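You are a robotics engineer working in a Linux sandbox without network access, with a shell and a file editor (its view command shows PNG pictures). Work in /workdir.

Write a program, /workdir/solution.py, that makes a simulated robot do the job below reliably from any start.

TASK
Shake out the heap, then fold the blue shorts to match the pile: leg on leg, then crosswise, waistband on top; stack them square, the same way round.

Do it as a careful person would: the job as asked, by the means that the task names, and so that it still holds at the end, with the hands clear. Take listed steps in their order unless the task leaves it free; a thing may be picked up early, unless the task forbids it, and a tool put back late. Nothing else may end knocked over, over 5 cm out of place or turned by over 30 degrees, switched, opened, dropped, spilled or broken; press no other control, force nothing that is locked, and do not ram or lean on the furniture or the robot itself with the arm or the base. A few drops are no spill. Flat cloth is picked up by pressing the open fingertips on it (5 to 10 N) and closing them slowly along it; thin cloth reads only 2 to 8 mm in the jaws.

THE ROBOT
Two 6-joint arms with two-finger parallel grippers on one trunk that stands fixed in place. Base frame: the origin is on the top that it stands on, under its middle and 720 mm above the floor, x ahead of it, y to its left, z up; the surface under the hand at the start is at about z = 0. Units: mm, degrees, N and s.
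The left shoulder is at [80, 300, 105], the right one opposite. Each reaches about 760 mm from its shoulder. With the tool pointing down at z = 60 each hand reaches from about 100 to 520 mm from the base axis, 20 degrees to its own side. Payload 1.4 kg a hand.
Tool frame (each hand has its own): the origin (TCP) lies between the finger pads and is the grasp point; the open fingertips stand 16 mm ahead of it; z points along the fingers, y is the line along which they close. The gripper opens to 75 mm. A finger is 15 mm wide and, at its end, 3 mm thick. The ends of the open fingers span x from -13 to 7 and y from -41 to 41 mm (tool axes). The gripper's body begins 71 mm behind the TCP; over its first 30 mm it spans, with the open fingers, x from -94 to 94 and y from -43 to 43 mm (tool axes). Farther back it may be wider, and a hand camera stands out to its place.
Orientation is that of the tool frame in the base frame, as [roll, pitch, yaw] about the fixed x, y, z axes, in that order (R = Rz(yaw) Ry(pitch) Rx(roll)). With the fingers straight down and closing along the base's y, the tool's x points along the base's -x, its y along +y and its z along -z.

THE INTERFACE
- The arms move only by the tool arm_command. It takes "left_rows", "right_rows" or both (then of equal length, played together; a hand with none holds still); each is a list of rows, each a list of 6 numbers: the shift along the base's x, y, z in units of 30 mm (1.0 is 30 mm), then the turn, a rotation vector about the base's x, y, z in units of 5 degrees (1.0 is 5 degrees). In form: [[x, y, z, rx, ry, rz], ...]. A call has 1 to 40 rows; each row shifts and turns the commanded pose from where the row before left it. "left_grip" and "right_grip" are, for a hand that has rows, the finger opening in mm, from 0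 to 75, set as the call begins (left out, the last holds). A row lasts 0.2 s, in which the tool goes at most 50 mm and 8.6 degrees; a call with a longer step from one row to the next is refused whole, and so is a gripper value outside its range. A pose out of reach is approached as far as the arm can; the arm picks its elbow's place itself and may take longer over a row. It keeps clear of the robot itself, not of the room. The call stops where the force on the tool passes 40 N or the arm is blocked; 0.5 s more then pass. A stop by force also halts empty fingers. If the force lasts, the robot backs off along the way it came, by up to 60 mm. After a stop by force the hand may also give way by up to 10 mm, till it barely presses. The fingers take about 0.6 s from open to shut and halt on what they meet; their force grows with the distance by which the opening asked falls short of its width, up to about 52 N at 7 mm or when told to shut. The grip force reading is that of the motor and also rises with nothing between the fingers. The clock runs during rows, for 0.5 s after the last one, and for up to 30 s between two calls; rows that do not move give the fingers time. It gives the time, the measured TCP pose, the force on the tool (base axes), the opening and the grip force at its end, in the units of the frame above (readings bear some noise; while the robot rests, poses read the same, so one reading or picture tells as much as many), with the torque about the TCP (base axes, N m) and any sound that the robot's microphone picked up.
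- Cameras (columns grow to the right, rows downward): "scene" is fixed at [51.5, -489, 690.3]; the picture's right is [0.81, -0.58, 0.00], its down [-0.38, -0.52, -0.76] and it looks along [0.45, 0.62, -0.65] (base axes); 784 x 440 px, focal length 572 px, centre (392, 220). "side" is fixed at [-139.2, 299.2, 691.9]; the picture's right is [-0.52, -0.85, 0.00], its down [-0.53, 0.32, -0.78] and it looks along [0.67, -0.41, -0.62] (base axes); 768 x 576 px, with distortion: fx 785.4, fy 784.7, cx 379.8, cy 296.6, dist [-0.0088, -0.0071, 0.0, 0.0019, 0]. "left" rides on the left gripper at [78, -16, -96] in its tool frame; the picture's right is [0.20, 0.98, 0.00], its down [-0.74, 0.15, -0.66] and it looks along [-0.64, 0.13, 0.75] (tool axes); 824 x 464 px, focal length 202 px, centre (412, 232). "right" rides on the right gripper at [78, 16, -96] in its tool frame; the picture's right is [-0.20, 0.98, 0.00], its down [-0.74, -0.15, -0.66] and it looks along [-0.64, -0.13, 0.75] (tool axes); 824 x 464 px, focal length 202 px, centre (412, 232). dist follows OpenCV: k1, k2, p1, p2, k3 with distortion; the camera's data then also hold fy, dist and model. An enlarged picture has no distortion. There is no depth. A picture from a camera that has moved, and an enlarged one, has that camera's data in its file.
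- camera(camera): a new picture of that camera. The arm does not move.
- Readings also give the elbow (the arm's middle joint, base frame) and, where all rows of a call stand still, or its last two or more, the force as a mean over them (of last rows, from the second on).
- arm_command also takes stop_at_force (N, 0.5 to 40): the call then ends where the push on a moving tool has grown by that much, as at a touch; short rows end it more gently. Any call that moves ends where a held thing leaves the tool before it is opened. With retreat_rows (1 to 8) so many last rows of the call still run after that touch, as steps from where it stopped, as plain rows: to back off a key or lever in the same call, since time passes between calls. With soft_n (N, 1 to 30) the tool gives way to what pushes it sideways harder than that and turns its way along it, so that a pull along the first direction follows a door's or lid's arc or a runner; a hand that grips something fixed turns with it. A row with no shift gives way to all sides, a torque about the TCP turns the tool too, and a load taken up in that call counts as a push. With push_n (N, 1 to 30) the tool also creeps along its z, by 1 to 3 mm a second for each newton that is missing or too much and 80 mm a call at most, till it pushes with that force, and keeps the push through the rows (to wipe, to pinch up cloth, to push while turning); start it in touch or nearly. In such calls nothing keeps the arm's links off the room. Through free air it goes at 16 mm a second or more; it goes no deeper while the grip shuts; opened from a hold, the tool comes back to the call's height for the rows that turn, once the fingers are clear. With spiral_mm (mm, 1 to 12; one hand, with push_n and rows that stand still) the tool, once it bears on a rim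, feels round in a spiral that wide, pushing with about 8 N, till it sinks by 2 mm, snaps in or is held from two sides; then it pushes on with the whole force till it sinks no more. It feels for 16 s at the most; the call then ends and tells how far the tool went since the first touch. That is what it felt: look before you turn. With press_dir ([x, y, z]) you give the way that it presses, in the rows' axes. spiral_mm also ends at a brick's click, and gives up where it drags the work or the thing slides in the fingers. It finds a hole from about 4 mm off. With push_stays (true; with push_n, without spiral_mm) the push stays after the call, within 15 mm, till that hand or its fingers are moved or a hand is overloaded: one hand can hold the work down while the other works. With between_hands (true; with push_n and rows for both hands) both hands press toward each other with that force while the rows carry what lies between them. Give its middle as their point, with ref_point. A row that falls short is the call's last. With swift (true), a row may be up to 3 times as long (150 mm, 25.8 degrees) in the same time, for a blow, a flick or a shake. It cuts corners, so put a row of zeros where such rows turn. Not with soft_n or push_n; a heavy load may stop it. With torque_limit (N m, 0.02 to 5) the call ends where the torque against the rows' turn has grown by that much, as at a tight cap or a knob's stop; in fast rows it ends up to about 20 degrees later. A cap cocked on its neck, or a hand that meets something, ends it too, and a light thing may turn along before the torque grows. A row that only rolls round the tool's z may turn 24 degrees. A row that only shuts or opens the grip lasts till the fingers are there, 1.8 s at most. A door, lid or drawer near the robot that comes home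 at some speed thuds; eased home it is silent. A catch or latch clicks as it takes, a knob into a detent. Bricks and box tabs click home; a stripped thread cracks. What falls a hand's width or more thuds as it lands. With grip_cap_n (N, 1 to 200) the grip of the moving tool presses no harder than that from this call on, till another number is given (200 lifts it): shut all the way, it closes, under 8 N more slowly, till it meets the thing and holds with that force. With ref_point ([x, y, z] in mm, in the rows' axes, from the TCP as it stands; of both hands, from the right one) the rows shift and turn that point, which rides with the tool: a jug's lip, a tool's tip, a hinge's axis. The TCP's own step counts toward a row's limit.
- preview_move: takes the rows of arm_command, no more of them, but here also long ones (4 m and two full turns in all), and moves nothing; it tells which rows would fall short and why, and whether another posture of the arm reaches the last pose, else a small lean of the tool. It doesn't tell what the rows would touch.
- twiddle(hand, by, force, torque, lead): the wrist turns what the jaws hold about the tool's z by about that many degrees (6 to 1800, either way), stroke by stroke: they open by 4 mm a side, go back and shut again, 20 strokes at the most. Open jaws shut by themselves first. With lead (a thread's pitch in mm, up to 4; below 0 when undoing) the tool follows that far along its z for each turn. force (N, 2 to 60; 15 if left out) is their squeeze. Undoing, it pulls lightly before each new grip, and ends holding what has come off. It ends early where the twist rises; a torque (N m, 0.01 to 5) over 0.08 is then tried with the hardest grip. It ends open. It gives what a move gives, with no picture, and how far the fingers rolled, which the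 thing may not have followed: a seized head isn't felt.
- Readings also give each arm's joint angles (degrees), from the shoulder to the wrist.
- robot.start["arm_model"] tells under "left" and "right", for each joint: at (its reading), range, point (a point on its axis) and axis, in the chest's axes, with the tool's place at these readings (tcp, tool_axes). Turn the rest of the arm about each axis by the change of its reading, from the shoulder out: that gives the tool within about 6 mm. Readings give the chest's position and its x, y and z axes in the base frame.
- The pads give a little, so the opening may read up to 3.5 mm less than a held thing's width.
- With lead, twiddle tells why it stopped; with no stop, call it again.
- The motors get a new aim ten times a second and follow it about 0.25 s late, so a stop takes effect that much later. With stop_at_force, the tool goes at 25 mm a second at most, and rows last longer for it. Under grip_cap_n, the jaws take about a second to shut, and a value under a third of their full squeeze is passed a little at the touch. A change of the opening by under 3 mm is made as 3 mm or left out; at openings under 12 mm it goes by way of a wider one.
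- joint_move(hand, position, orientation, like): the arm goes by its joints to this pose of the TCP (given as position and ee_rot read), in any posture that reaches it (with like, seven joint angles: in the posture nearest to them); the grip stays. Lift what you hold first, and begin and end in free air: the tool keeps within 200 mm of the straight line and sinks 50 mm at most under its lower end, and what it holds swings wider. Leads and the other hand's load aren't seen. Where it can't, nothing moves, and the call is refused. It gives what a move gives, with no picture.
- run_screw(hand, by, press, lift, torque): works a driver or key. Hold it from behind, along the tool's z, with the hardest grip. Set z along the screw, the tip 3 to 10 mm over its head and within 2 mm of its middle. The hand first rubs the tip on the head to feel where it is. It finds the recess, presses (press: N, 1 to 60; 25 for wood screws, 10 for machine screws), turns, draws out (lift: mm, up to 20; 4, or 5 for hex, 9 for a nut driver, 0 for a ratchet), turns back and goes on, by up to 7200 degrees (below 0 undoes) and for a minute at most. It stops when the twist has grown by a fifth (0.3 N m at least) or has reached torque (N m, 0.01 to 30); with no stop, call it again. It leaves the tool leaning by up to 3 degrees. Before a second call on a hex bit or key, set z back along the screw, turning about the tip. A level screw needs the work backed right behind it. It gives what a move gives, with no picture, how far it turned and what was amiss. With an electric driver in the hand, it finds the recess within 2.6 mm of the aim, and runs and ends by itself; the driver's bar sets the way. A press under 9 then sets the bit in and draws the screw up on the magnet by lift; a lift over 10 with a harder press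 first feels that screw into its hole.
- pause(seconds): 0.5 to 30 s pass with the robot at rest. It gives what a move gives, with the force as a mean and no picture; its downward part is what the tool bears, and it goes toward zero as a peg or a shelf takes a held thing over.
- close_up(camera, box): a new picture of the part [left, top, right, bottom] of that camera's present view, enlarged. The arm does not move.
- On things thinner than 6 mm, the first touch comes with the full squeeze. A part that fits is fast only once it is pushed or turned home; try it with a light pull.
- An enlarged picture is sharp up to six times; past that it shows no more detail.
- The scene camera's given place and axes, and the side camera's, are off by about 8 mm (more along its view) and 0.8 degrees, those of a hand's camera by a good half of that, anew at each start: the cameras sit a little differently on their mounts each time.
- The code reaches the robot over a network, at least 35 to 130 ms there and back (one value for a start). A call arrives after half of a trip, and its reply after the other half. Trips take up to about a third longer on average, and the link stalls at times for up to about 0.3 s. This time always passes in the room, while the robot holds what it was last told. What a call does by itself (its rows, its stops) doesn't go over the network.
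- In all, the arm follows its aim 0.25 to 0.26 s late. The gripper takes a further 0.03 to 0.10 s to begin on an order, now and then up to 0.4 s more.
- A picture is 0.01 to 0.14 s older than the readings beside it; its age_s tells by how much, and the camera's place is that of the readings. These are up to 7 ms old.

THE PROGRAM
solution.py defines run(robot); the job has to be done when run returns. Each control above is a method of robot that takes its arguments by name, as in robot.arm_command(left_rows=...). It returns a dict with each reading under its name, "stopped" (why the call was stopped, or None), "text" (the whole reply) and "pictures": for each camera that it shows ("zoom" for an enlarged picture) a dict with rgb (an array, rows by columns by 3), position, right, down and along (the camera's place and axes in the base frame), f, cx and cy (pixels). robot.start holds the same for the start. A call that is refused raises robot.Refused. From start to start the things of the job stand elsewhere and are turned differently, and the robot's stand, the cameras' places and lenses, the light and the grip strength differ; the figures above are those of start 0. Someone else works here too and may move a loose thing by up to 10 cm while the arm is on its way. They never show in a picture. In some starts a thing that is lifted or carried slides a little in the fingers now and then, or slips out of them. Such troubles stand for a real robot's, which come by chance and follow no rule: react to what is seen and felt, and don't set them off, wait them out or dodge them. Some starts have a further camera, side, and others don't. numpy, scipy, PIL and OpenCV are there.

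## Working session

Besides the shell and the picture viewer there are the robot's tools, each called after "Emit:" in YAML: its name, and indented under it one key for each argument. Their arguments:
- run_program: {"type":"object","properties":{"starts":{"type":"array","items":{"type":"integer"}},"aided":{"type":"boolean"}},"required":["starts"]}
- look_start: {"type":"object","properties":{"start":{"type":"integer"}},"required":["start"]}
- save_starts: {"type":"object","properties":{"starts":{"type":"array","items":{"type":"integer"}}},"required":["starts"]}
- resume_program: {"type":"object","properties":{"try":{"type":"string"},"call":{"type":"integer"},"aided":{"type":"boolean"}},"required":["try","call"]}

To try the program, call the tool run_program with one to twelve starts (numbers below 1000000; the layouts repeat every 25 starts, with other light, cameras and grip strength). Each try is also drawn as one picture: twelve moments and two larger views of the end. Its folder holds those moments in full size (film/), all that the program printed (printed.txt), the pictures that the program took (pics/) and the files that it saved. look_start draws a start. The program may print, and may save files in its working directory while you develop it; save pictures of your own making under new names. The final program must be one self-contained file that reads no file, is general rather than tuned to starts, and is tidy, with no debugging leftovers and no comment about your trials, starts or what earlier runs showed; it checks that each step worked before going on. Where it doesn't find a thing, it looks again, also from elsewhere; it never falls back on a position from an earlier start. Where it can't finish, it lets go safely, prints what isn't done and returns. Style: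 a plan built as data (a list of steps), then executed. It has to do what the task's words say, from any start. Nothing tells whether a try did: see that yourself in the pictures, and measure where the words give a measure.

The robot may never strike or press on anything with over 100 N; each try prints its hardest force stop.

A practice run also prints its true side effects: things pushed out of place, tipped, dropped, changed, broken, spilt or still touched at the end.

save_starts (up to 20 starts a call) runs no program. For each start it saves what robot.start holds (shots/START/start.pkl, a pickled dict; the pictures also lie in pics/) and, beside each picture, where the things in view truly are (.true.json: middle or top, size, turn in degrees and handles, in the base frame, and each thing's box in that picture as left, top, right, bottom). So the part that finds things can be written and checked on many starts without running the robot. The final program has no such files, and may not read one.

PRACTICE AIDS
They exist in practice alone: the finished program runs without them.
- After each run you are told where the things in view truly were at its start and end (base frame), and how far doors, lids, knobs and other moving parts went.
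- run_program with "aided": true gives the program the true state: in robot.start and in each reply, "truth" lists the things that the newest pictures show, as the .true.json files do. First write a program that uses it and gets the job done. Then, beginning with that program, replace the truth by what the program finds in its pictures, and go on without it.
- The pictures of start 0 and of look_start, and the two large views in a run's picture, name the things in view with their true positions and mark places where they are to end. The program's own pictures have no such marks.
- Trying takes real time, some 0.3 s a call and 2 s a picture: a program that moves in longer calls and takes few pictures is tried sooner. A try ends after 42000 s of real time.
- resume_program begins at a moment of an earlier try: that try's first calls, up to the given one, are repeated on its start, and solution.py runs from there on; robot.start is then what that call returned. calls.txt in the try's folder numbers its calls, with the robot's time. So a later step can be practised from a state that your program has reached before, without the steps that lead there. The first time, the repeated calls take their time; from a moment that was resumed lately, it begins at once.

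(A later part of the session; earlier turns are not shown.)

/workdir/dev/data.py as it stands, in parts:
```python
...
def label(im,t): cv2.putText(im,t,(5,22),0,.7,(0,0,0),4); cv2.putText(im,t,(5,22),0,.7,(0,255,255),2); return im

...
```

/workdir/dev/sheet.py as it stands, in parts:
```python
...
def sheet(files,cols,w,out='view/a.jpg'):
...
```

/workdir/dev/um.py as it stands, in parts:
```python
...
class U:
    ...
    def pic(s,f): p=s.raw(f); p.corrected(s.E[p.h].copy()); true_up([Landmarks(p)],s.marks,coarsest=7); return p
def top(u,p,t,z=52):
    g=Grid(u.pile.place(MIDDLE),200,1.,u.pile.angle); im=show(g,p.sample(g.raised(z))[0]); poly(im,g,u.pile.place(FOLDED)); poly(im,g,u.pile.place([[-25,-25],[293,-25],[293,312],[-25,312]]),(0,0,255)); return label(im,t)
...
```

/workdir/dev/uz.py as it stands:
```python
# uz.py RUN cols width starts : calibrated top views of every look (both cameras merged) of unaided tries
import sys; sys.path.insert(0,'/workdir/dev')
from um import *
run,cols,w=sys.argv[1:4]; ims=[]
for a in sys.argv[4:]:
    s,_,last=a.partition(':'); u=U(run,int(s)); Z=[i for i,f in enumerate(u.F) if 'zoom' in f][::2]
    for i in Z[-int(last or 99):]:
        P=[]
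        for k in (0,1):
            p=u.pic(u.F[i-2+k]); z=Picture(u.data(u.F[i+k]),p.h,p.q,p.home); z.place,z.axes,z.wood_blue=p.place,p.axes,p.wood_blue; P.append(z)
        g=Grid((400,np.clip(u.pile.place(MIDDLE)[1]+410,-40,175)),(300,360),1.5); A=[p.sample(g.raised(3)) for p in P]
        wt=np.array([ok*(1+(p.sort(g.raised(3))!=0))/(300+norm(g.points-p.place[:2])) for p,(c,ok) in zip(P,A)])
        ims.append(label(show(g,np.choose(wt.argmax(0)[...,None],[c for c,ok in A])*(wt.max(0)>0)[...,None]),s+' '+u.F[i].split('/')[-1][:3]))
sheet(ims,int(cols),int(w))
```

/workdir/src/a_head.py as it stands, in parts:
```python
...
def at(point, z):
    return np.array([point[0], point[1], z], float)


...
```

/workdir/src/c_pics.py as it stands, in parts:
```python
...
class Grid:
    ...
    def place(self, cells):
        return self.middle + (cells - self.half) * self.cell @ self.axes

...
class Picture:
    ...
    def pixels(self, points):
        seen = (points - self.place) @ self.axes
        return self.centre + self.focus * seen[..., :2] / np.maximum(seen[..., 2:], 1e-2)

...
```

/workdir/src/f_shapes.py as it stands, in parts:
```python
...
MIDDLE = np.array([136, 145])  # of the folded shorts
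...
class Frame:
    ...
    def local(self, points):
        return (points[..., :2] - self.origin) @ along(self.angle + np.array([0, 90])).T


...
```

Emit:
run_program:
  starts: [472,473,474,475,476,477,478,479,480,481,482,483]
  aided: false

```text
start 472: the program ran to its end; ended at 36 s after 37 calls; force stops 0; side effects: none; picture: runs/061_start472/film.png
truly, at the start (base frame, mm): blue shorts middle [293.0, -215.0, 34.0], its own corners (two of the hem, then the upper outer ends) [[322.0, -252.0, 1.0], [396.0, -144.0, 1.0], [313.0, -81.0, 5.0], [201.0, -181.0, 2.0]], the middle of its top edge [324.0, -143.0, 1.0], 18% lying open
truly, at the end (base frame, mm): blue shorts middle [293.0, -215.0, 34.0], its own corners (two of the hem, then the upper outer ends) [[322.0, -252.0, 1.0], [396.0, -144.0, 1.0], [313.0, -81.0, 5.0], [201.0, -181.0, 2.0]], the middle of its top edge [324.0, -143.0, 1.0], 18% lying open
Could not find the pile and the heap: the pile is not in view.
Could not find the pile and the heap: the pile is not in view.
Could not find the pile and the heap: the pile is not in view.
Not done: find the pile and the heap; make room round the heap; shake out the heap; spread the shorts by their waistband; lay the legs side by side; fold leg on leg; see where the pile is; fold crosswise onto the pile; lay the waistband on the pile's; lay the legs' side on the pile's; smooth the shorts; have the stack square.

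start 473: the program ran to its end; ended at 258 s after 160 calls; force stops 0; side effects: none; picture: runs/061_start473/film.png
truly, at the start (base frame, mm): blue shorts middle [423.0, 211.0, 34.0], its own corners (two of the hem, then the upper outer ends) [[469.0, 217.0, 1.0], [414.0, 335.0, 1.0], [318.0, 297.0, 5.0], [347.0, 150.0, 2.0]], the middle of its top edge [377.0, 274.0, 1.0], 18% lying open; folded shorts middle [439.0, -284.0, 34.0], turned 90.0 degrees; folded shorts middle [459.0, -283.0, 18.0], turned 87.0 degrees; clothes board middle [443.0, -288.0, 5.0], turned 89.0 degrees; clay pot middle [450.0, -680.0, 43.0], turned 90.0 degrees; table gas stove middle [80.0, -620.0, 50.0], turned -90.0 degrees
truly, at the end (base frame, mm): blue shorts middle [441.0, -308.0, 54.0], its own corners (two of the hem, then the upper outer ends) [[339.0, -187.0, 47.0], [389.0, -138.0, 44.0], [304.0, -257.0, 64.0], [312.0, -262.0, 47.0]], the middle of its top edge [306.0, -432.0, 61.0], 30% lying open; table gas stove middle [80.0, -620.0, 50.0], turned -90.0 degrees; clay pot middle [450.0, -680.0, 43.0], turned 90.0 degrees; table gas stove cartridge cover middle [72.0, -740.0, 92.0], turned to -0.0 degrees (shut 0.0, open 110.0); folded shorts middle [439.0, -285.0, 34.0], turned 90.0 degrees; folded shorts middle [459.0, -283.0, 18.0], turned 87.0 degrees; clothes board middle [443.0, -288.0, 5.0], turned 89.0 degrees
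truly, parts that move: table gas stove cartridge cover turns from 0 (shut) to 110 (open) degrees: -0 at the start, -0 to -0 on the way, -0 at the end
The shorts lie folded on the pile.

start 474: the program ran to its end; ended at 260 s after 157 calls; force stops 0; side effects: none; picture: runs/061_start474/film.png
truly, at the start (base frame, mm): blue shorts middle [443.0, 165.0, 34.0], its own corners (two of the hem, then the upper outer ends) [[488.0, 154.0, 1.0], [481.0, 284.0, 1.0], [377.0, 284.0, 5.0], [349.0, 137.0, 2.0]], the middle of its top edge [424.0, 241.0, 1.0], 18% lying open; folded shorts middle [383.0, -287.0, 34.0], turned 90.0 degrees; folded shorts middle [403.0, -286.0, 18.0], turned 87.0 degrees; clothes board middle [387.0, -291.0, 5.0], turned 89.0 degrees; clay pot middle [400.0, -730.0, 43.0], turned 90.0 degrees
truly, at the end (base frame, mm): blue shorts middle [381.0, -307.0, 52.0], its own corners (two of the hem, then the upper outer ends) [[311.0, -145.0, 50.0], [345.0, -144.0, 45.0], [241.0, -300.0, 66.0], [234.0, -280.0, 39.0]], the middle of its top edge [254.0, -443.0, 57.0], 29% lying open; folded shorts middle [383.0, -287.0, 34.0], turned 90.0 degrees; clay pot middle [400.0, -730.0, 43.0], turned 90.0 degrees; folded shorts middle [403.0, -286.0, 18.0], turned 87.0 degrees; table gas stove middle [30.0, -670.0, 50.0], turned -90.0 degrees; clothes board middle [387.0, -291.0, 5.0], turned 89.0 degrees
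The shorts lie folded on the pile.

start 475: the program ran to its end; ended at 328 s after 199 calls; force stops 0; side effects: none; picture: runs/061_start475/film.png
truly, at the start (base frame, mm): blue shorts middle [412.0, 127.0, 34.0], its own corners (two of the hem, then the upper outer ends) [[454.0, 108.0, 1.0], [472.0, 237.0, 1.0], [370.0, 257.0, 5.0], [314.0, 117.0, 2.0]], the middle of its top edge [407.0, 205.0, 1.0], 18% lying open; folded shorts middle [438.0, -299.0, 34.0], turned 93.0 degrees; folded shorts middle [457.0, -297.0, 18.0], turned 91.0 degrees; clothes board middle [443.0, -302.0, 5.0], turned 92.0 degrees
truly, at the end (base frame, mm): blue shorts middle [442.0, -316.0, 53.0], its own corners (two of the hem, then the upper outer ends) [[356.0, -150.0, 43.0], [405.0, -189.0, 44.0], [295.0, -284.0, 72.0], [296.0, -279.0, 54.0]], the middle of its top edge [318.0, -451.0, 60.0], 29% lying open; table gas stove middle [80.0, -720.0, 50.0], turned -90.0 degrees; folded shorts middle [439.0, -299.0, 34.0], turned 93.0 degrees; folded shorts middle [458.0, -297.0, 18.0], turned 91.0 degrees; clothes board middle [443.0, -302.0, 5.0], turned 92.0 degrees; clay pot middle [450.0, -780.0, 43.0], turned 90.0 degrees
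The shorts lie folded on the pile.

start 476: the program ran to its end; ended at 266 s after 160 calls; force stops 0; side effects: none; picture: runs/061_start476/film.png
truly, at the start (base frame, mm): blue shorts middle [326.0, 227.0, 34.0], its own corners (two of the hem, then the upper outer ends) [[363.0, 198.0, 1.0], [409.0, 320.0, 1.0], [314.0, 362.0, 5.0], [229.0, 239.0, 2.0]], the middle of its top edge [339.0, 304.0, 1.0], 18% lying open; folded shorts middle [329.0, -240.0, 34.0], turned 92.0 degrees; folded shorts middle [348.0, -238.0, 18.0], turned 90.0 degrees; clothes board middle [333.0, -244.0, 5.0], turned 91.0 degrees; clay pot middle [350.0, -680.0, 43.0], turned 90.0 degrees
truly, at the end (base frame, mm): blue shorts middle [339.0, -246.0, 56.0], its own corners (two of the hem, then the upper outer ends) [[264.0, -120.0, 44.0], [336.0, -110.0, 44.0], [188.0, -192.0, 42.0], [266.0, -209.0, 45.0]], the middle of its top edge [198.0, -343.0, 55.0], 28% lying open; clay pot middle [350.0, -680.0, 43.0], turned 90.0 degrees; folded shorts middle [329.0, -240.0, 34.0], turned 92.0 degrees; folded shorts middle [348.0, -238.0, 18.0], turned 90.0 degrees; table gas stove middle [-20.0, -620.0, 50.0], turned -90.0 degrees; clothes board middle [333.0, -244.0, 5.0], turned 91.0 degrees
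The shorts lie folded on the pile.

start 477: the program ran to its end; ended at 236 s after 147 calls; force stops 0; side effects: none; picture: runs/061_start477/film.png
truly, at the start (base frame, mm): blue shorts middle [334.0, 230.0, 34.0], its own corners (two of the hem, then the upper outer ends) [[379.0, 217.0, 1.0], [376.0, 347.0, 1.0], [272.0, 351.0, 5.0], [239.0, 205.0, 2.0]], the middle of its top edge [317.0, 306.0, 1.0], 18% lying open; folded shorts middle [357.0, -284.0, 34.0], turned 90.0 degrees; folded shorts middle [376.0, -281.0, 18.0], turned 88.0 degrees; clothes board middle [361.0, -287.0, 5.0], turned 89.0 degrees; clay pot middle [350.0, -680.0, 43.0], turned 90.0 degrees
truly, at the end (base frame, mm): blue shorts middle [366.0, -306.0, 54.0], its own corners (two of the hem, then the upper outer ends) [[284.0, -147.0, 36.0], [329.0, -170.0, 44.0], [219.0, -281.0, 60.0], [227.0, -270.0, 50.0]], the middle of its top edge [245.0, -443.0, 54.0], 29% lying open; clay pot middle [350.0, -680.0, 43.0], turned 90.0 degrees; folded shorts middle [357.0, -284.0, 34.0], turned 90.0 degrees; folded shorts middle [376.0, -281.0, 18.0], turned 88.0 degrees; clothes board middle [361.0, -287.0, 5.0], turned 89.0 degrees; table gas stove middle [-20.0, -620.0, 50.0], turned -90.0 degrees
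The shorts lie folded on the pile.

start 478: the program ran to its end; ended at 288 s after 180 calls; force stops 0; side effects: none; picture: runs/061_start478/film.png
truly, at the start (base frame, mm): blue shorts middle [431.0, 189.0, 34.0], its own corners (two of the hem, then the upper outer ends) [[478.0, 188.0, 1.0], [443.0, 313.0, 1.0], [342.0, 291.0, 5.0], [345.0, 141.0, 2.0]], the middle of its top edge [396.0, 259.0, 1.0], 18% lying open; folded shorts middle [391.0, -302.0, 34.0], turned 87.0 degrees; folded shorts middle [411.0, -306.0, 18.0], turned 84.0 degrees; clothes board middle [395.0, -306.0, 5.0], turned 85.0 degrees; clay pot middle [400.0, -730.0, 43.0], turned 90.0 degrees
truly, at the end (base frame, mm): blue shorts middle [400.0, -321.0, 53.0], its own corners (two of the hem, then the upper outer ends) [[312.0, -166.0, 49.0], [362.0, -171.0, 44.0], [265.0, -296.0, 66.0], [280.0, -277.0, 43.0]], the middle of its top edge [269.0, -449.0, 53.0], 29% lying open; clay pot middle [400.0, -730.0, 43.0], turned 90.0 degrees; folded shorts middle [391.0, -303.0, 34.0], turned 87.0 degrees; table gas stove middle [30.0, -670.0, 50.0], turned -90.0 degrees; folded shorts middle [411.0, -306.0, 18.0], turned 84.0 degrees; clothes board middle [395.0, -306.0, 5.0], turned 85.0 degrees; table gas stove cartridge cover middle [22.0, -790.0, 92.0], turned to -0.0 degrees (shut 0.0, open 110.0)
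truly, parts that move: table gas stove cartridge cover turns from 0 (shut) to 110 (open) degrees: -0 at the start, -0 to -0 on the way, -0 at the end
The shorts lie folded on the pile.

start 479: the program ran to its end; ended at 240 s after 139 calls; force stops 0; side effects: none; picture: runs/061_start479/film.png
truly, at the start (base frame, mm): blue shorts middle [409.0, 94.0, 34.0], its own corners (two of the hem, then the upper outer ends) [[453.0, 77.0, 1.0], [462.0, 207.0, 1.0], [358.0, 220.0, 5.0], [313.0, 77.0, 2.0]], the middle of its top edge [399.0, 171.0, 1.0], 18% lying open; folded shorts middle [433.0, -359.0, 34.0], turned 89.0 degrees; folded shorts middle [453.0, -360.0, 18.0], turned 86.0 degrees; clothes board middle [437.0, -363.0, 5.0], turned 88.0 degrees
truly, at the end (base frame, mm): blue shorts middle [438.0, -383.0, 55.0], its own corners (two of the hem, then the upper outer ends) [[393.0, -250.0, 45.0], [427.0, -230.0, 44.0], [292.0, -343.0, 79.0], [290.0, -339.0, 50.0]], the middle of its top edge [308.0, -501.0, 61.0], 28% lying open; folded shorts middle [434.0, -359.0, 34.0], turned 89.0 degrees; folded shorts middle [454.0, -360.0, 18.0], turned 86.0 degrees; clothes board middle [437.0, -363.0, 5.0], turned 88.0 degrees; table gas stove middle [80.0, -720.0, 50.0], turned -90.0 degrees; clay pot middle [450.0, -780.0, 43.0], turned 90.0 degrees
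The shorts lie folded on the pile.

start 480: the program ran to its end; ended at 292 s after 178 calls; force stops 0; side effects: none; picture: runs/061_start480/film.png
truly, at the start (base frame, mm): blue shorts middle [441.0, 187.0, 34.0], its own corners (two of the hem, then the upper outer ends) [[485.0, 170.0, 1.0], [494.0, 299.0, 1.0], [391.0, 313.0, 5.0], [344.0, 171.0, 2.0]], the middle of its top edge [432.0, 264.0, 1.0], 18% lying open; folded shorts middle [404.0, -276.0, 34.0], turned 93.0 degrees; folded shorts middle [423.0, -274.0, 18.0], turned 90.0 degrees; clothes board middle [408.0, -280.0, 5.0], turned 92.0 degrees; clay pot middle [400.0, -730.0, 43.0], turned 90.0 degrees
truly, at the end (base frame, mm): blue shorts middle [399.0, -301.0, 52.0], its own corners (two of the hem, then the upper outer ends) [[318.0, -138.0, 41.0], [357.0, -138.0, 44.0], [248.0, -294.0, 63.0], [285.0, -291.0, 44.0]], the middle of its top edge [276.0, -446.0, 56.0], 30% lying open; folded shorts middle [404.0, -276.0, 34.0], turned 93.0 degrees; folded shorts middle [423.0, -274.0, 18.0], turned 90.0 degrees; clothes board middle [408.0, -280.0, 5.0], turned 92.0 degrees
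truly, parts that move: table gas stove cartridge cover turns from 0 (shut) to 110 (open) degrees: -0 at the start, -0 to -0 on the way, -0 at the end
Could not have the stack square: an edge of the shorts lies 26 mm from the pile's.
Not done: have the stack square.

start 481: the program ran to its end; ended at 314 s after 196 calls; force stops 0; side effects: none; picture: runs/061_start481/film.png
truly, at the start (base frame, mm): blue shorts middle [399.0, 113.0, 34.0], its own corners (two of the hem, then the upper outer ends) [[440.0, 91.0, 1.0], [467.0, 218.0, 1.0], [367.0, 246.0, 5.0], [301.0, 111.0, 2.0]], the middle of its top edge [401.0, 191.0, 1.0], 18% lying open; folded shorts middle [441.0, -354.0, 34.0], turned 97.0 degrees; folded shorts middle [459.0, -355.0, 18.0], turned 94.0 degrees; clothes board middle [446.0, -358.0, 5.0], turned 96.0 degrees
truly, at the end (base frame, mm): blue shorts middle [445.0, -374.0, 53.0], its own corners (two of the hem, then the upper outer ends) [[351.0, -222.0, 50.0], [415.0, -235.0, 44.0], [298.0, -346.0, 67.0], [297.0, -353.0, 50.0]], the middle of its top edge [321.0, -513.0, 63.0], 29% lying open; folded shorts middle [442.0, -355.0, 34.0], turned 97.0 degrees; table gas stove middle [80.0, -720.0, 50.0], turned -90.0 degrees; folded shorts middle [460.0, -355.0, 18.0], turned 94.0 degrees; clothes board middle [446.0, -358.0, 5.0], turned 96.0 degrees; clay pot middle [450.0, -780.0, 43.0], turned 90.0 degrees
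The shorts lie folded on the pile.

start 482: the program ran to its end; ended at 289 s after 178 calls; force stops 0; side effects: none; picture: runs/061_start482/film.png
truly, at the start (base frame, mm): blue shorts middle [342.0, 94.0, 34.0], its own corners (two of the hem, then the upper outer ends) [[389.0, 92.0, 1.0], [355.0, 218.0, 1.0], [253.0, 197.0, 5.0], [256.0, 47.0, 2.0]], the middle of its top edge [308.0, 164.0, 1.0], 18% lying open; folded shorts middle [338.0, -361.0, 34.0], turned 94.0 degrees; folded shorts middle [357.0, -360.0, 18.0], turned 91.0 degrees; clothes board middle [342.0, -365.0, 5.0], turned 92.0 degrees
truly, at the end (base frame, mm): blue shorts middle [346.0, -384.0, 53.0], its own corners (two of the hem, then the upper outer ends) [[254.0, -256.0, 44.0], [310.0, -282.0, 44.0], [200.0, -370.0, 51.0], [221.0, -333.0, 59.0]], the middle of its top edge [230.0, -515.0, 46.0], 29% lying open; folded shorts middle [338.0, -361.0, 34.0], turned 94.0 degrees; folded shorts middle [357.0, -360.0, 18.0], turned 91.0 degrees; clothes board middle [342.0, -365.0, 5.0], turned 92.0 degrees; clay pot middle [350.0, -780.0, 43.0], turned 90.0 degrees
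The shorts lie folded on the pile.

start 483: the program ran to its end; ended at 243 s after 157 calls; force stops 0; side effects: none; picture: runs/061_start483/film.png
truly, at the start (base frame, mm): blue shorts middle [417.0, 89.0, 34.0], its own corners (two of the hem, then the upper outer ends) [[463.0, 81.0, 1.0], [446.0, 210.0, 1.0], [342.0, 202.0, 5.0], [325.0, 53.0, 2.0]], the middle of its top edge [391.0, 163.0, 1.0], 18% lying open; folded shorts middle [443.0, -360.0, 34.0], turned 95.0 degrees; folded shorts middle [462.0, -360.0, 18.0], turned 93.0 degrees; clothes board middle [448.0, -363.0, 5.0], turned 94.0 degrees
truly, at the end (base frame, mm): blue shorts middle [456.0, -381.0, 56.0], its own corners (two of the hem, then the upper outer ends) [[385.0, -241.0, 44.0], [441.0, -236.0, 44.0], [308.0, -357.0, 57.0], [331.0, -328.0, 56.0]], the middle of its top edge [323.0, -505.0, 47.0], 27% lying open; folded shorts middle [443.0, -360.0, 34.0], turned 95.0 degrees; folded shorts middle [462.0, -360.0, 18.0], turned 93.0 degrees; table gas stove middle [80.0, -720.0, 50.0], turned -90.0 degrees; clothes board middle [448.0, -363.0, 5.0], turned 94.0 degrees; clay pot middle [450.0, -780.0, 43.0], turned 90.0 degrees
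The shorts lie folded on the pile.
```

Emit:
save_starts:
  starts: [473,474,475,476,477,478,479,480,481,482,483]

```text
shots/473: start.pkl, pics/000_scene.true.json, pics/000_right.true.json, pics/000_left.true.json, pics/000_side.true.json
shots/474: start.pkl, pics/000_scene.true.json, pics/000_right.true.json, pics/000_left.true.json, pics/000_side.true.json
shots/475: start.pkl, pics/000_scene.true.json, pics/000_right.true.json, pics/000_left.true.json, pics/000_side.true.json
shots/476: start.pkl, pics/000_scene.true.json, pics/000_right.true.json, pics/000_left.true.json, pics/000_side.true.json
shots/477: start.pkl, pics/000_scene.true.json, pics/000_right.true.json, pics/000_left.true.json, pics/000_side.true.json
shots/478: start.pkl, pics/000_scene.true.json, pics/000_right.true.json, pics/000_left.true.json, pics/000_side.true.json
shots/479: start.pkl, pics/000_scene.true.json, pics/000_right.true.json, pics/000_left.true.json, pics/000_side.true.json
shots/480: start.pkl, pics/000_scene.true.json, pics/000_right.true.json, pics/000_left.true.json, pics/000_side.true.json
shots/481: start.pkl, pics/000_scene.true.json, pics/000_right.true.json, pics/000_left.true.json, pics/000_side.true.json
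shots/482: start.pkl, pics/000_scene.true.json, pics/000_right.true.json, pics/000_left.true.json, pics/000_side.true.json
shots/483: start.pkl, pics/000_scene.true.json, pics/000_right.true.json, pics/000_left.true.json, pics/000_side.true.json
```

```bash
cd /workdir; cmp solution.py old/solution_057.py && echo same; python3 dev/um.py 061 473 474 475 476 477 478 479 480 481 482 483
```

```text
same
473 near,right,far,left [-10. -21. 266. 297.] size [276. 318.] pile [ 441. -281.]
474 near,right,far,left [-22. -21. 262. 299.] size [284. 320.] pile [ 384. -288.]
475 near,right,far,left [-12. -15. 268. 293.] size [280. 308.] pile [ 439. -295.]
476 near,right,far,left [ -6.  -1. 276. 293.] size [282. 294.] pile [ 332. -239.]
477 near,right,far,left [ -6. -21. 268. 293.] size [274. 314.] pile [ 358. -283.]
478 near,right,far,left [-10. -17. 284. 295.] size [294. 312.] pile [ 395. -304.]
479 near,right,far,left [-12. -11. 282. 301.] size [294. 312.] pile [ 433. -368.]
480 near,right,far,left [-28. -25. 264. 297.] size [292. 322.] pile [ 405. -277.]
481 near,right,far,left [-14. -17. 274. 287.] size [288. 304.] pile [ 445. -355.]
482 near,right,far,left [ -8. -15. 270. 299.] size [278. 314.] pile [ 343. -366.]
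483 near,right,far,left [-10. -11. 292. 291.] size [302. 302.] pile [ 444. -366.]
```

View /workdir/view/a.jpg

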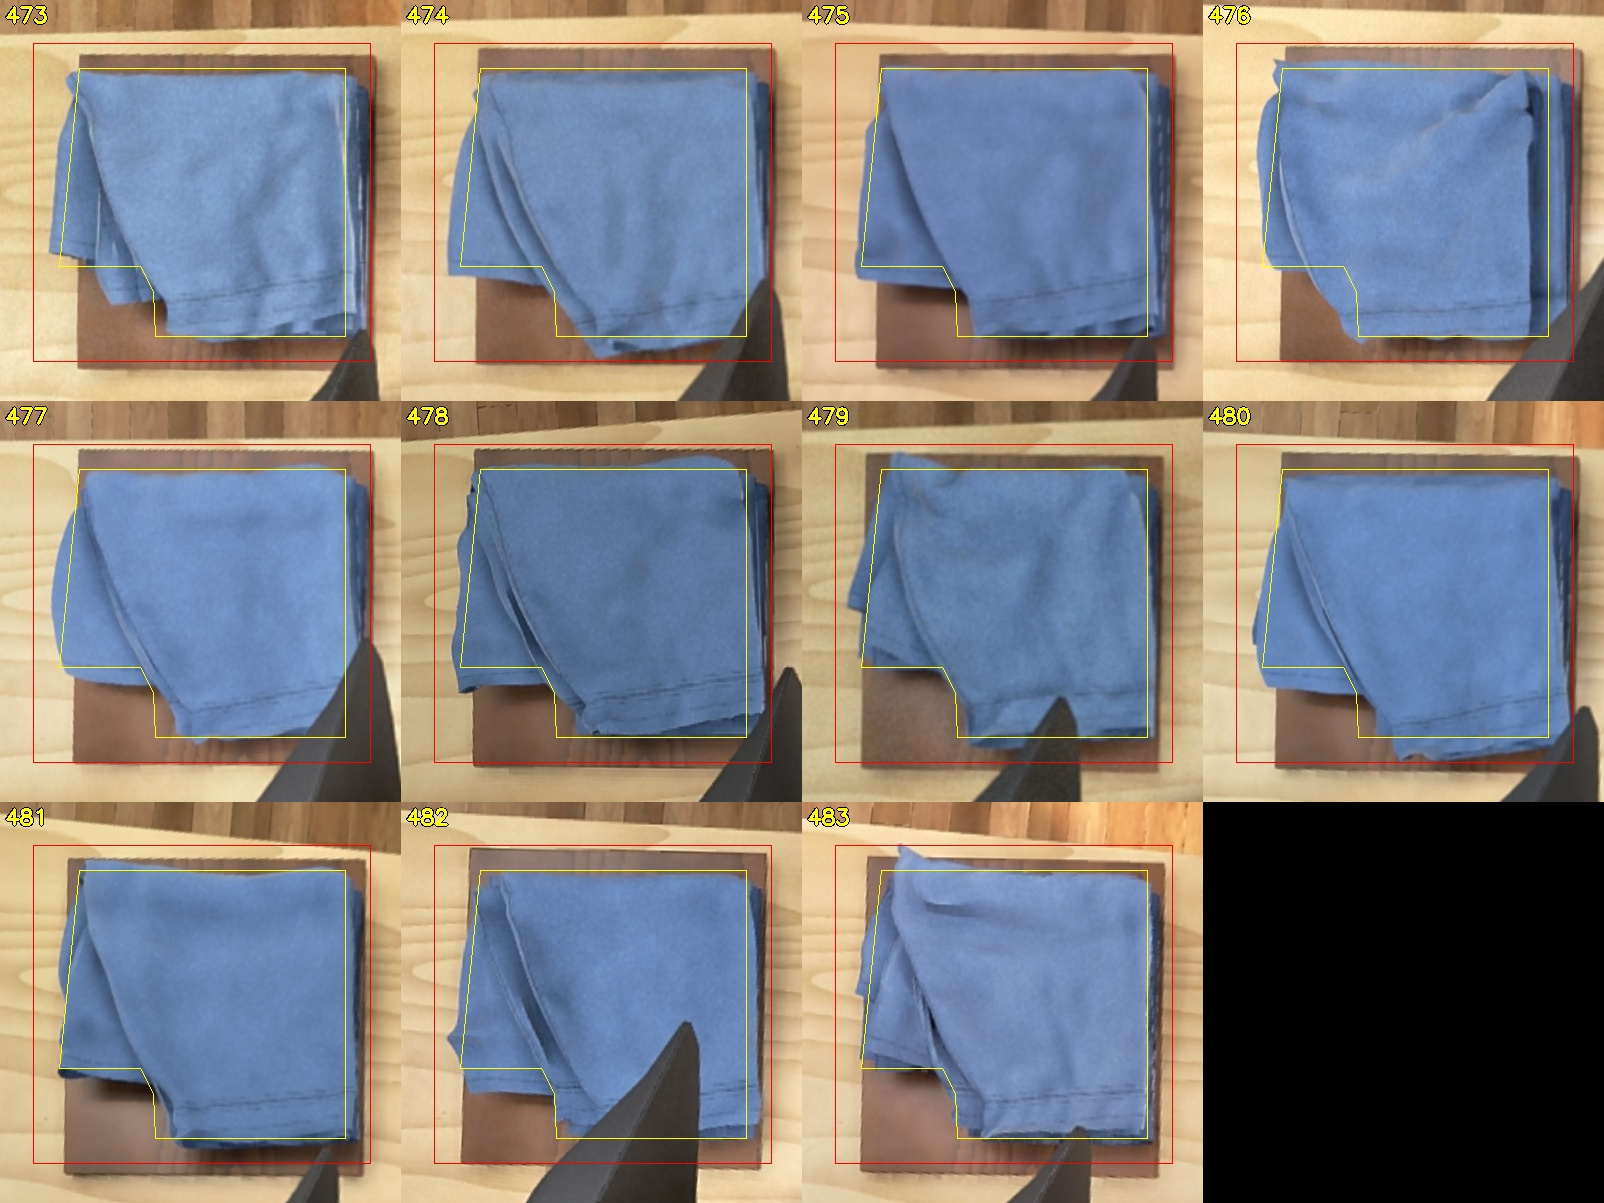

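```bash
cd /workdir; cat > dev/ue.py <<'E'
# ue.py RUN starts : the three last hand pictures and the last film frame, close
import sys; sys.path.insert(0,'/workdir/dev')
from um import *
run=sys.argv[1]; ims=[]
for s in map(int,sys.argv[2:]):
    u=U(run,s)
    for f in u.H[-3:]:
        p=u.pic(f); uv=p.pixels(np.array([at(q,z) for q in u.pile.place([[-30,-30],[300,-30],[300,320],[-30,320]]) for z in (10,80)]))
        lo=np.clip(uv.min(0),0,None).astype(int); hi=uv.max(0).astype(int); c=p.rgb[lo[1]:hi[1],lo[0]:hi[0],::-1].astype(np.uint8)
        k=400/max(c.shape[:2]); c=cv2.resize(c,None,fx=k,fy=k,interpolation=cv2.INTER_CUBIC)[:400,:400]; ims.append(label(np.pad(c,((0,400-c.shape[0]),(0,400-c.shape[1]),(0,0))),f'{s} '+f.split('/')[-1][:-4]))
    im=cv2.imread(sorted(glob.glob(u.d+'/film/*.png'))[-1]); H,W=im.shape[:2]; c=im[H//8:H*7//8,W//2-H//8:W//2+H*5//8]; ims.append(label(cv2.resize(c,(400,400),interpolation=cv2.INTER_CUBIC),f'{s} film'))
sheet(ims,4,400)
E
python3 dev/ue.py 061 474 476 479 483
```

```text
(no output)
```

View /workdir/view/a.jpg

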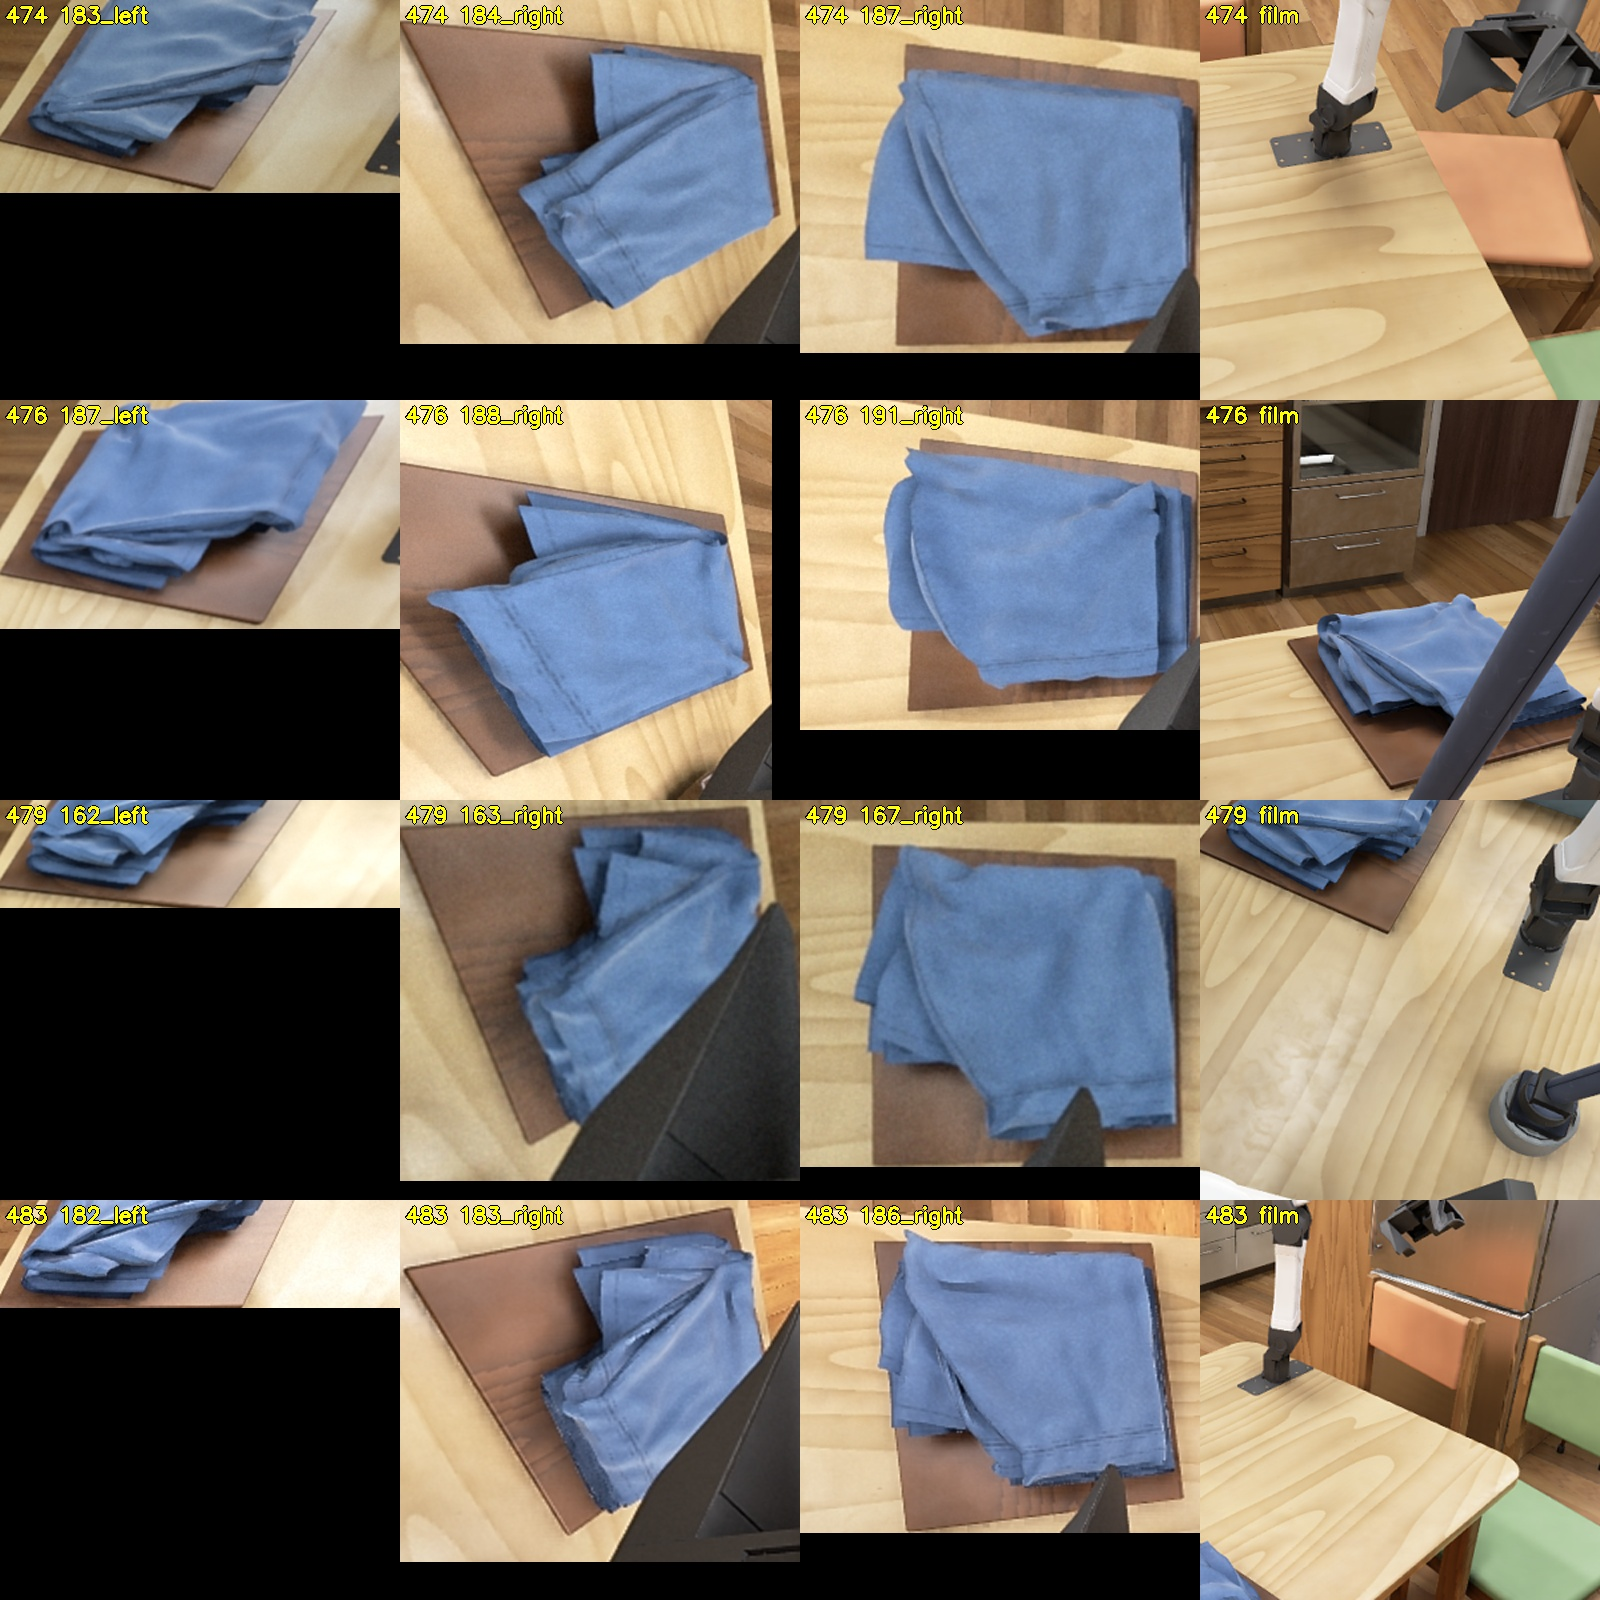

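```bash
cd /workdir; cat > /tmp/tri.py <<'E'
import sys; sys.path.insert(0,'/workdir/dev')
from um import *
def views(s):
    u=U('061',s); V=[]
    for f in u.H[-3:]:
        p=u.pic(f); uv=p.pixels(np.array([at(q,z) for q in u.pile.place([[-30,-30],[300,-30],[300,320],[-30,320]]) for z in (10,80)]))
        lo=np.clip(uv.min(0),0,None).astype(int); hi=uv.max(0).astype(int); k=400/max(p.rgb[lo[1]:hi[1],lo[0]:hi[0]].shape[:2]); V.append((p,lo,k))
    return u,V
def tri(u,V,name,obs):
    def r(x): return np.concatenate([V[c][0].pixels(x[None])[0]-(V[c][1]+(np.array([px%400,py%400])+.5)/V[c][2]-.5) for px,py in obs for c in [px//400]])
    o=least_squares(r,at(u.pile.place(MIDDLE),50.)); print(u.start,name,u.pile.local(o.x).round(),'z',round(o.x[2]),'resid px',abs(o.fun).max().round(1))
u,V=views(476)
tri(u,V,'far right corner',[(1152,483),(750,668)]); tri(u,V,'near right corner',[(1157,673),(543,755)]); tri(u,V,'waist left',[(1000,688),(430,595)]); tri(u,V,'far left tip',[(908,448),(728,540),(33,548)]); tri(u,V,'hem corner',[(893,630),(520,505)])
u,V=views(483)
tri(u,V,'far left tip',[(908,1232),(752,1257)]); tri(u,V,'bottom hem corner',[(879,1367),(645,1247)])
u,V=views(479)
tri(u,V,'far left tip',[(905,847),(760,855)])
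u,V=views(474)
tri(u,V,'waist corner',[(1032,336),(520,190)]); tri(u,V,'hem corner',[(866,258),(592,55)])
# true corners in the true pile frame, from the near and right side of its box
T={474:((383,-287,90),[[311,-145],[345,-144],[241,-300],[234,-280],[254,-443]]),475:((439,-299,93),[[356,-150],[405,-189],[295,-284],[296,-279],[318,-451]]),476:((329,-240,92),[[264,-120],[336,-110],[188,-192],[266,-209],[198,-343]]),477:((357,-284,90),[[284,-147],[329,-170],[219,-281],[227,-270],[245,-443]]),478:((391,-303,87),[[312,-166],[362,-171],[265,-296],[280,-277],[269,-449]]),479:((434,-359,89),[[393,-250],[427,-230],[292,-343],[290,-339],[308,-501]]),480:((404,-276,93),[[318,-138],[357,-138],[248,-294],[285,-291],[276,-446]]),481:((442,-355,97),[[351,-222],[415,-235],[298,-346],[297,-353],[321,-513]]),482:((338,-361,94),[[254,-256],[310,-282],[200,-370],[221,-333],[230,-515]]),483:((443,-360,95),[[385,-241],[441,-236],[308,-357],[331,-328],[323,-505]])}
for s,(c,P) in T.items(): print(s,(Frame(np.array(c[:2]),c[2]-90).local(np.array(P,float))+[139,158.5]).round().astype(int).tolist())
E
python3 /tmp/tri.py; rm -f log.txt
```

```text
476 far right corner [256.  18.] z 73 resid px 1.2
476 near right corner [-4. 13.] z 64 resid px 3.0
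476 waist left [ -5. 197.] z 40 resid px 2.2
476 far left tip [277. 270.] z 54 resid px 5.4
476 hem corner [ 69. 281.] z 53 resid px 1.5
483 far left tip [288. 243.] z 56 resid px 0.3
483 bottom hem corner [146. 293.] z 48 resid px 0.2
479 far left tip [285. 252.] z 50 resid px 0.6
474 waist corner [-20. 153.] z 39 resid px 1.6
474 hem corner [ 61. 289.] z 61 resid px 0.1
474 [[67, 300], [101, 302], [-3, 146], [-10, 166], [10, 2]]
475 [[64, 312], [111, 270], [-4, 181], [-3, 186], [10, 13]]
476 [[78, 281], [151, 288], [0, 211], [77, 192], [4, 60]]
477 [[66, 296], [111, 272], [1, 162], [9, 172], [27, 0]]
478 [[53, 291], [103, 289], [13, 159], [27, 179], [25, 6]]
479 [[96, 267], [130, 287], [-3, 172], [-5, 176], [15, 14]]
480 [[60, 301], [99, 299], [-18, 149], [19, 150], [2, -5]]
481 [[65, 302], [127, 281], [-3, 185], [-5, 178], [0, 16]]
482 [[63, 269], [117, 239], [1, 159], [24, 195], [21, 12]]
483 [[92, 282], [148, 282], [5, 173], [30, 200], [7, 25]]
```

```bash
cd /workdir; python3 dev/uz.py 061 4 400 476:2 480:2 474:2 483:2; cp view/a.jpg /tmp/a1.jpg; python3 - <<'E'
import sys; sys.path.insert(0,'dev')
from um import *
ims=[]
for s in (476,480):
    u=U('061',s); z=max(i for i,f in enumerate(u.F) if 'zoom' in f); R=[f for f in u.F[z+1:]]; print([f.split('/')[-1][:-4] for f in R])
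    L=[R[i] for i in range(2,len(R)) if 'right' in R[i] and 'right' in R[i-1] and 'left' in R[i-2]]
    L=(L[:3]+L[-1:]+L[-1:])[:4]
    ims+=[cv2.resize(top(u,u.pic(f),f'{s} '+f.split('/')[-1][:-4]),(400,400)) for f in L]
sheet(ims,4,400); cv2.imwrite('view/a.jpg',np.vstack([cv2.imread('/tmp/a1.jpg'),cv2.imread('view/a.jpg')]))
E
rm -f log.txt
```

```text
['140_right', '142_left', '143_right', '161_left', '162_right', '166_right', '169_left', '170_right', '173_right', '187_left', '188_right', '191_right']
['136_right', '138_left', '139_right', '159_left', '160_right', '163_right', '166_right', '185_left', '186_right', '190_right', '203_left', '204_right', '207_right']
```

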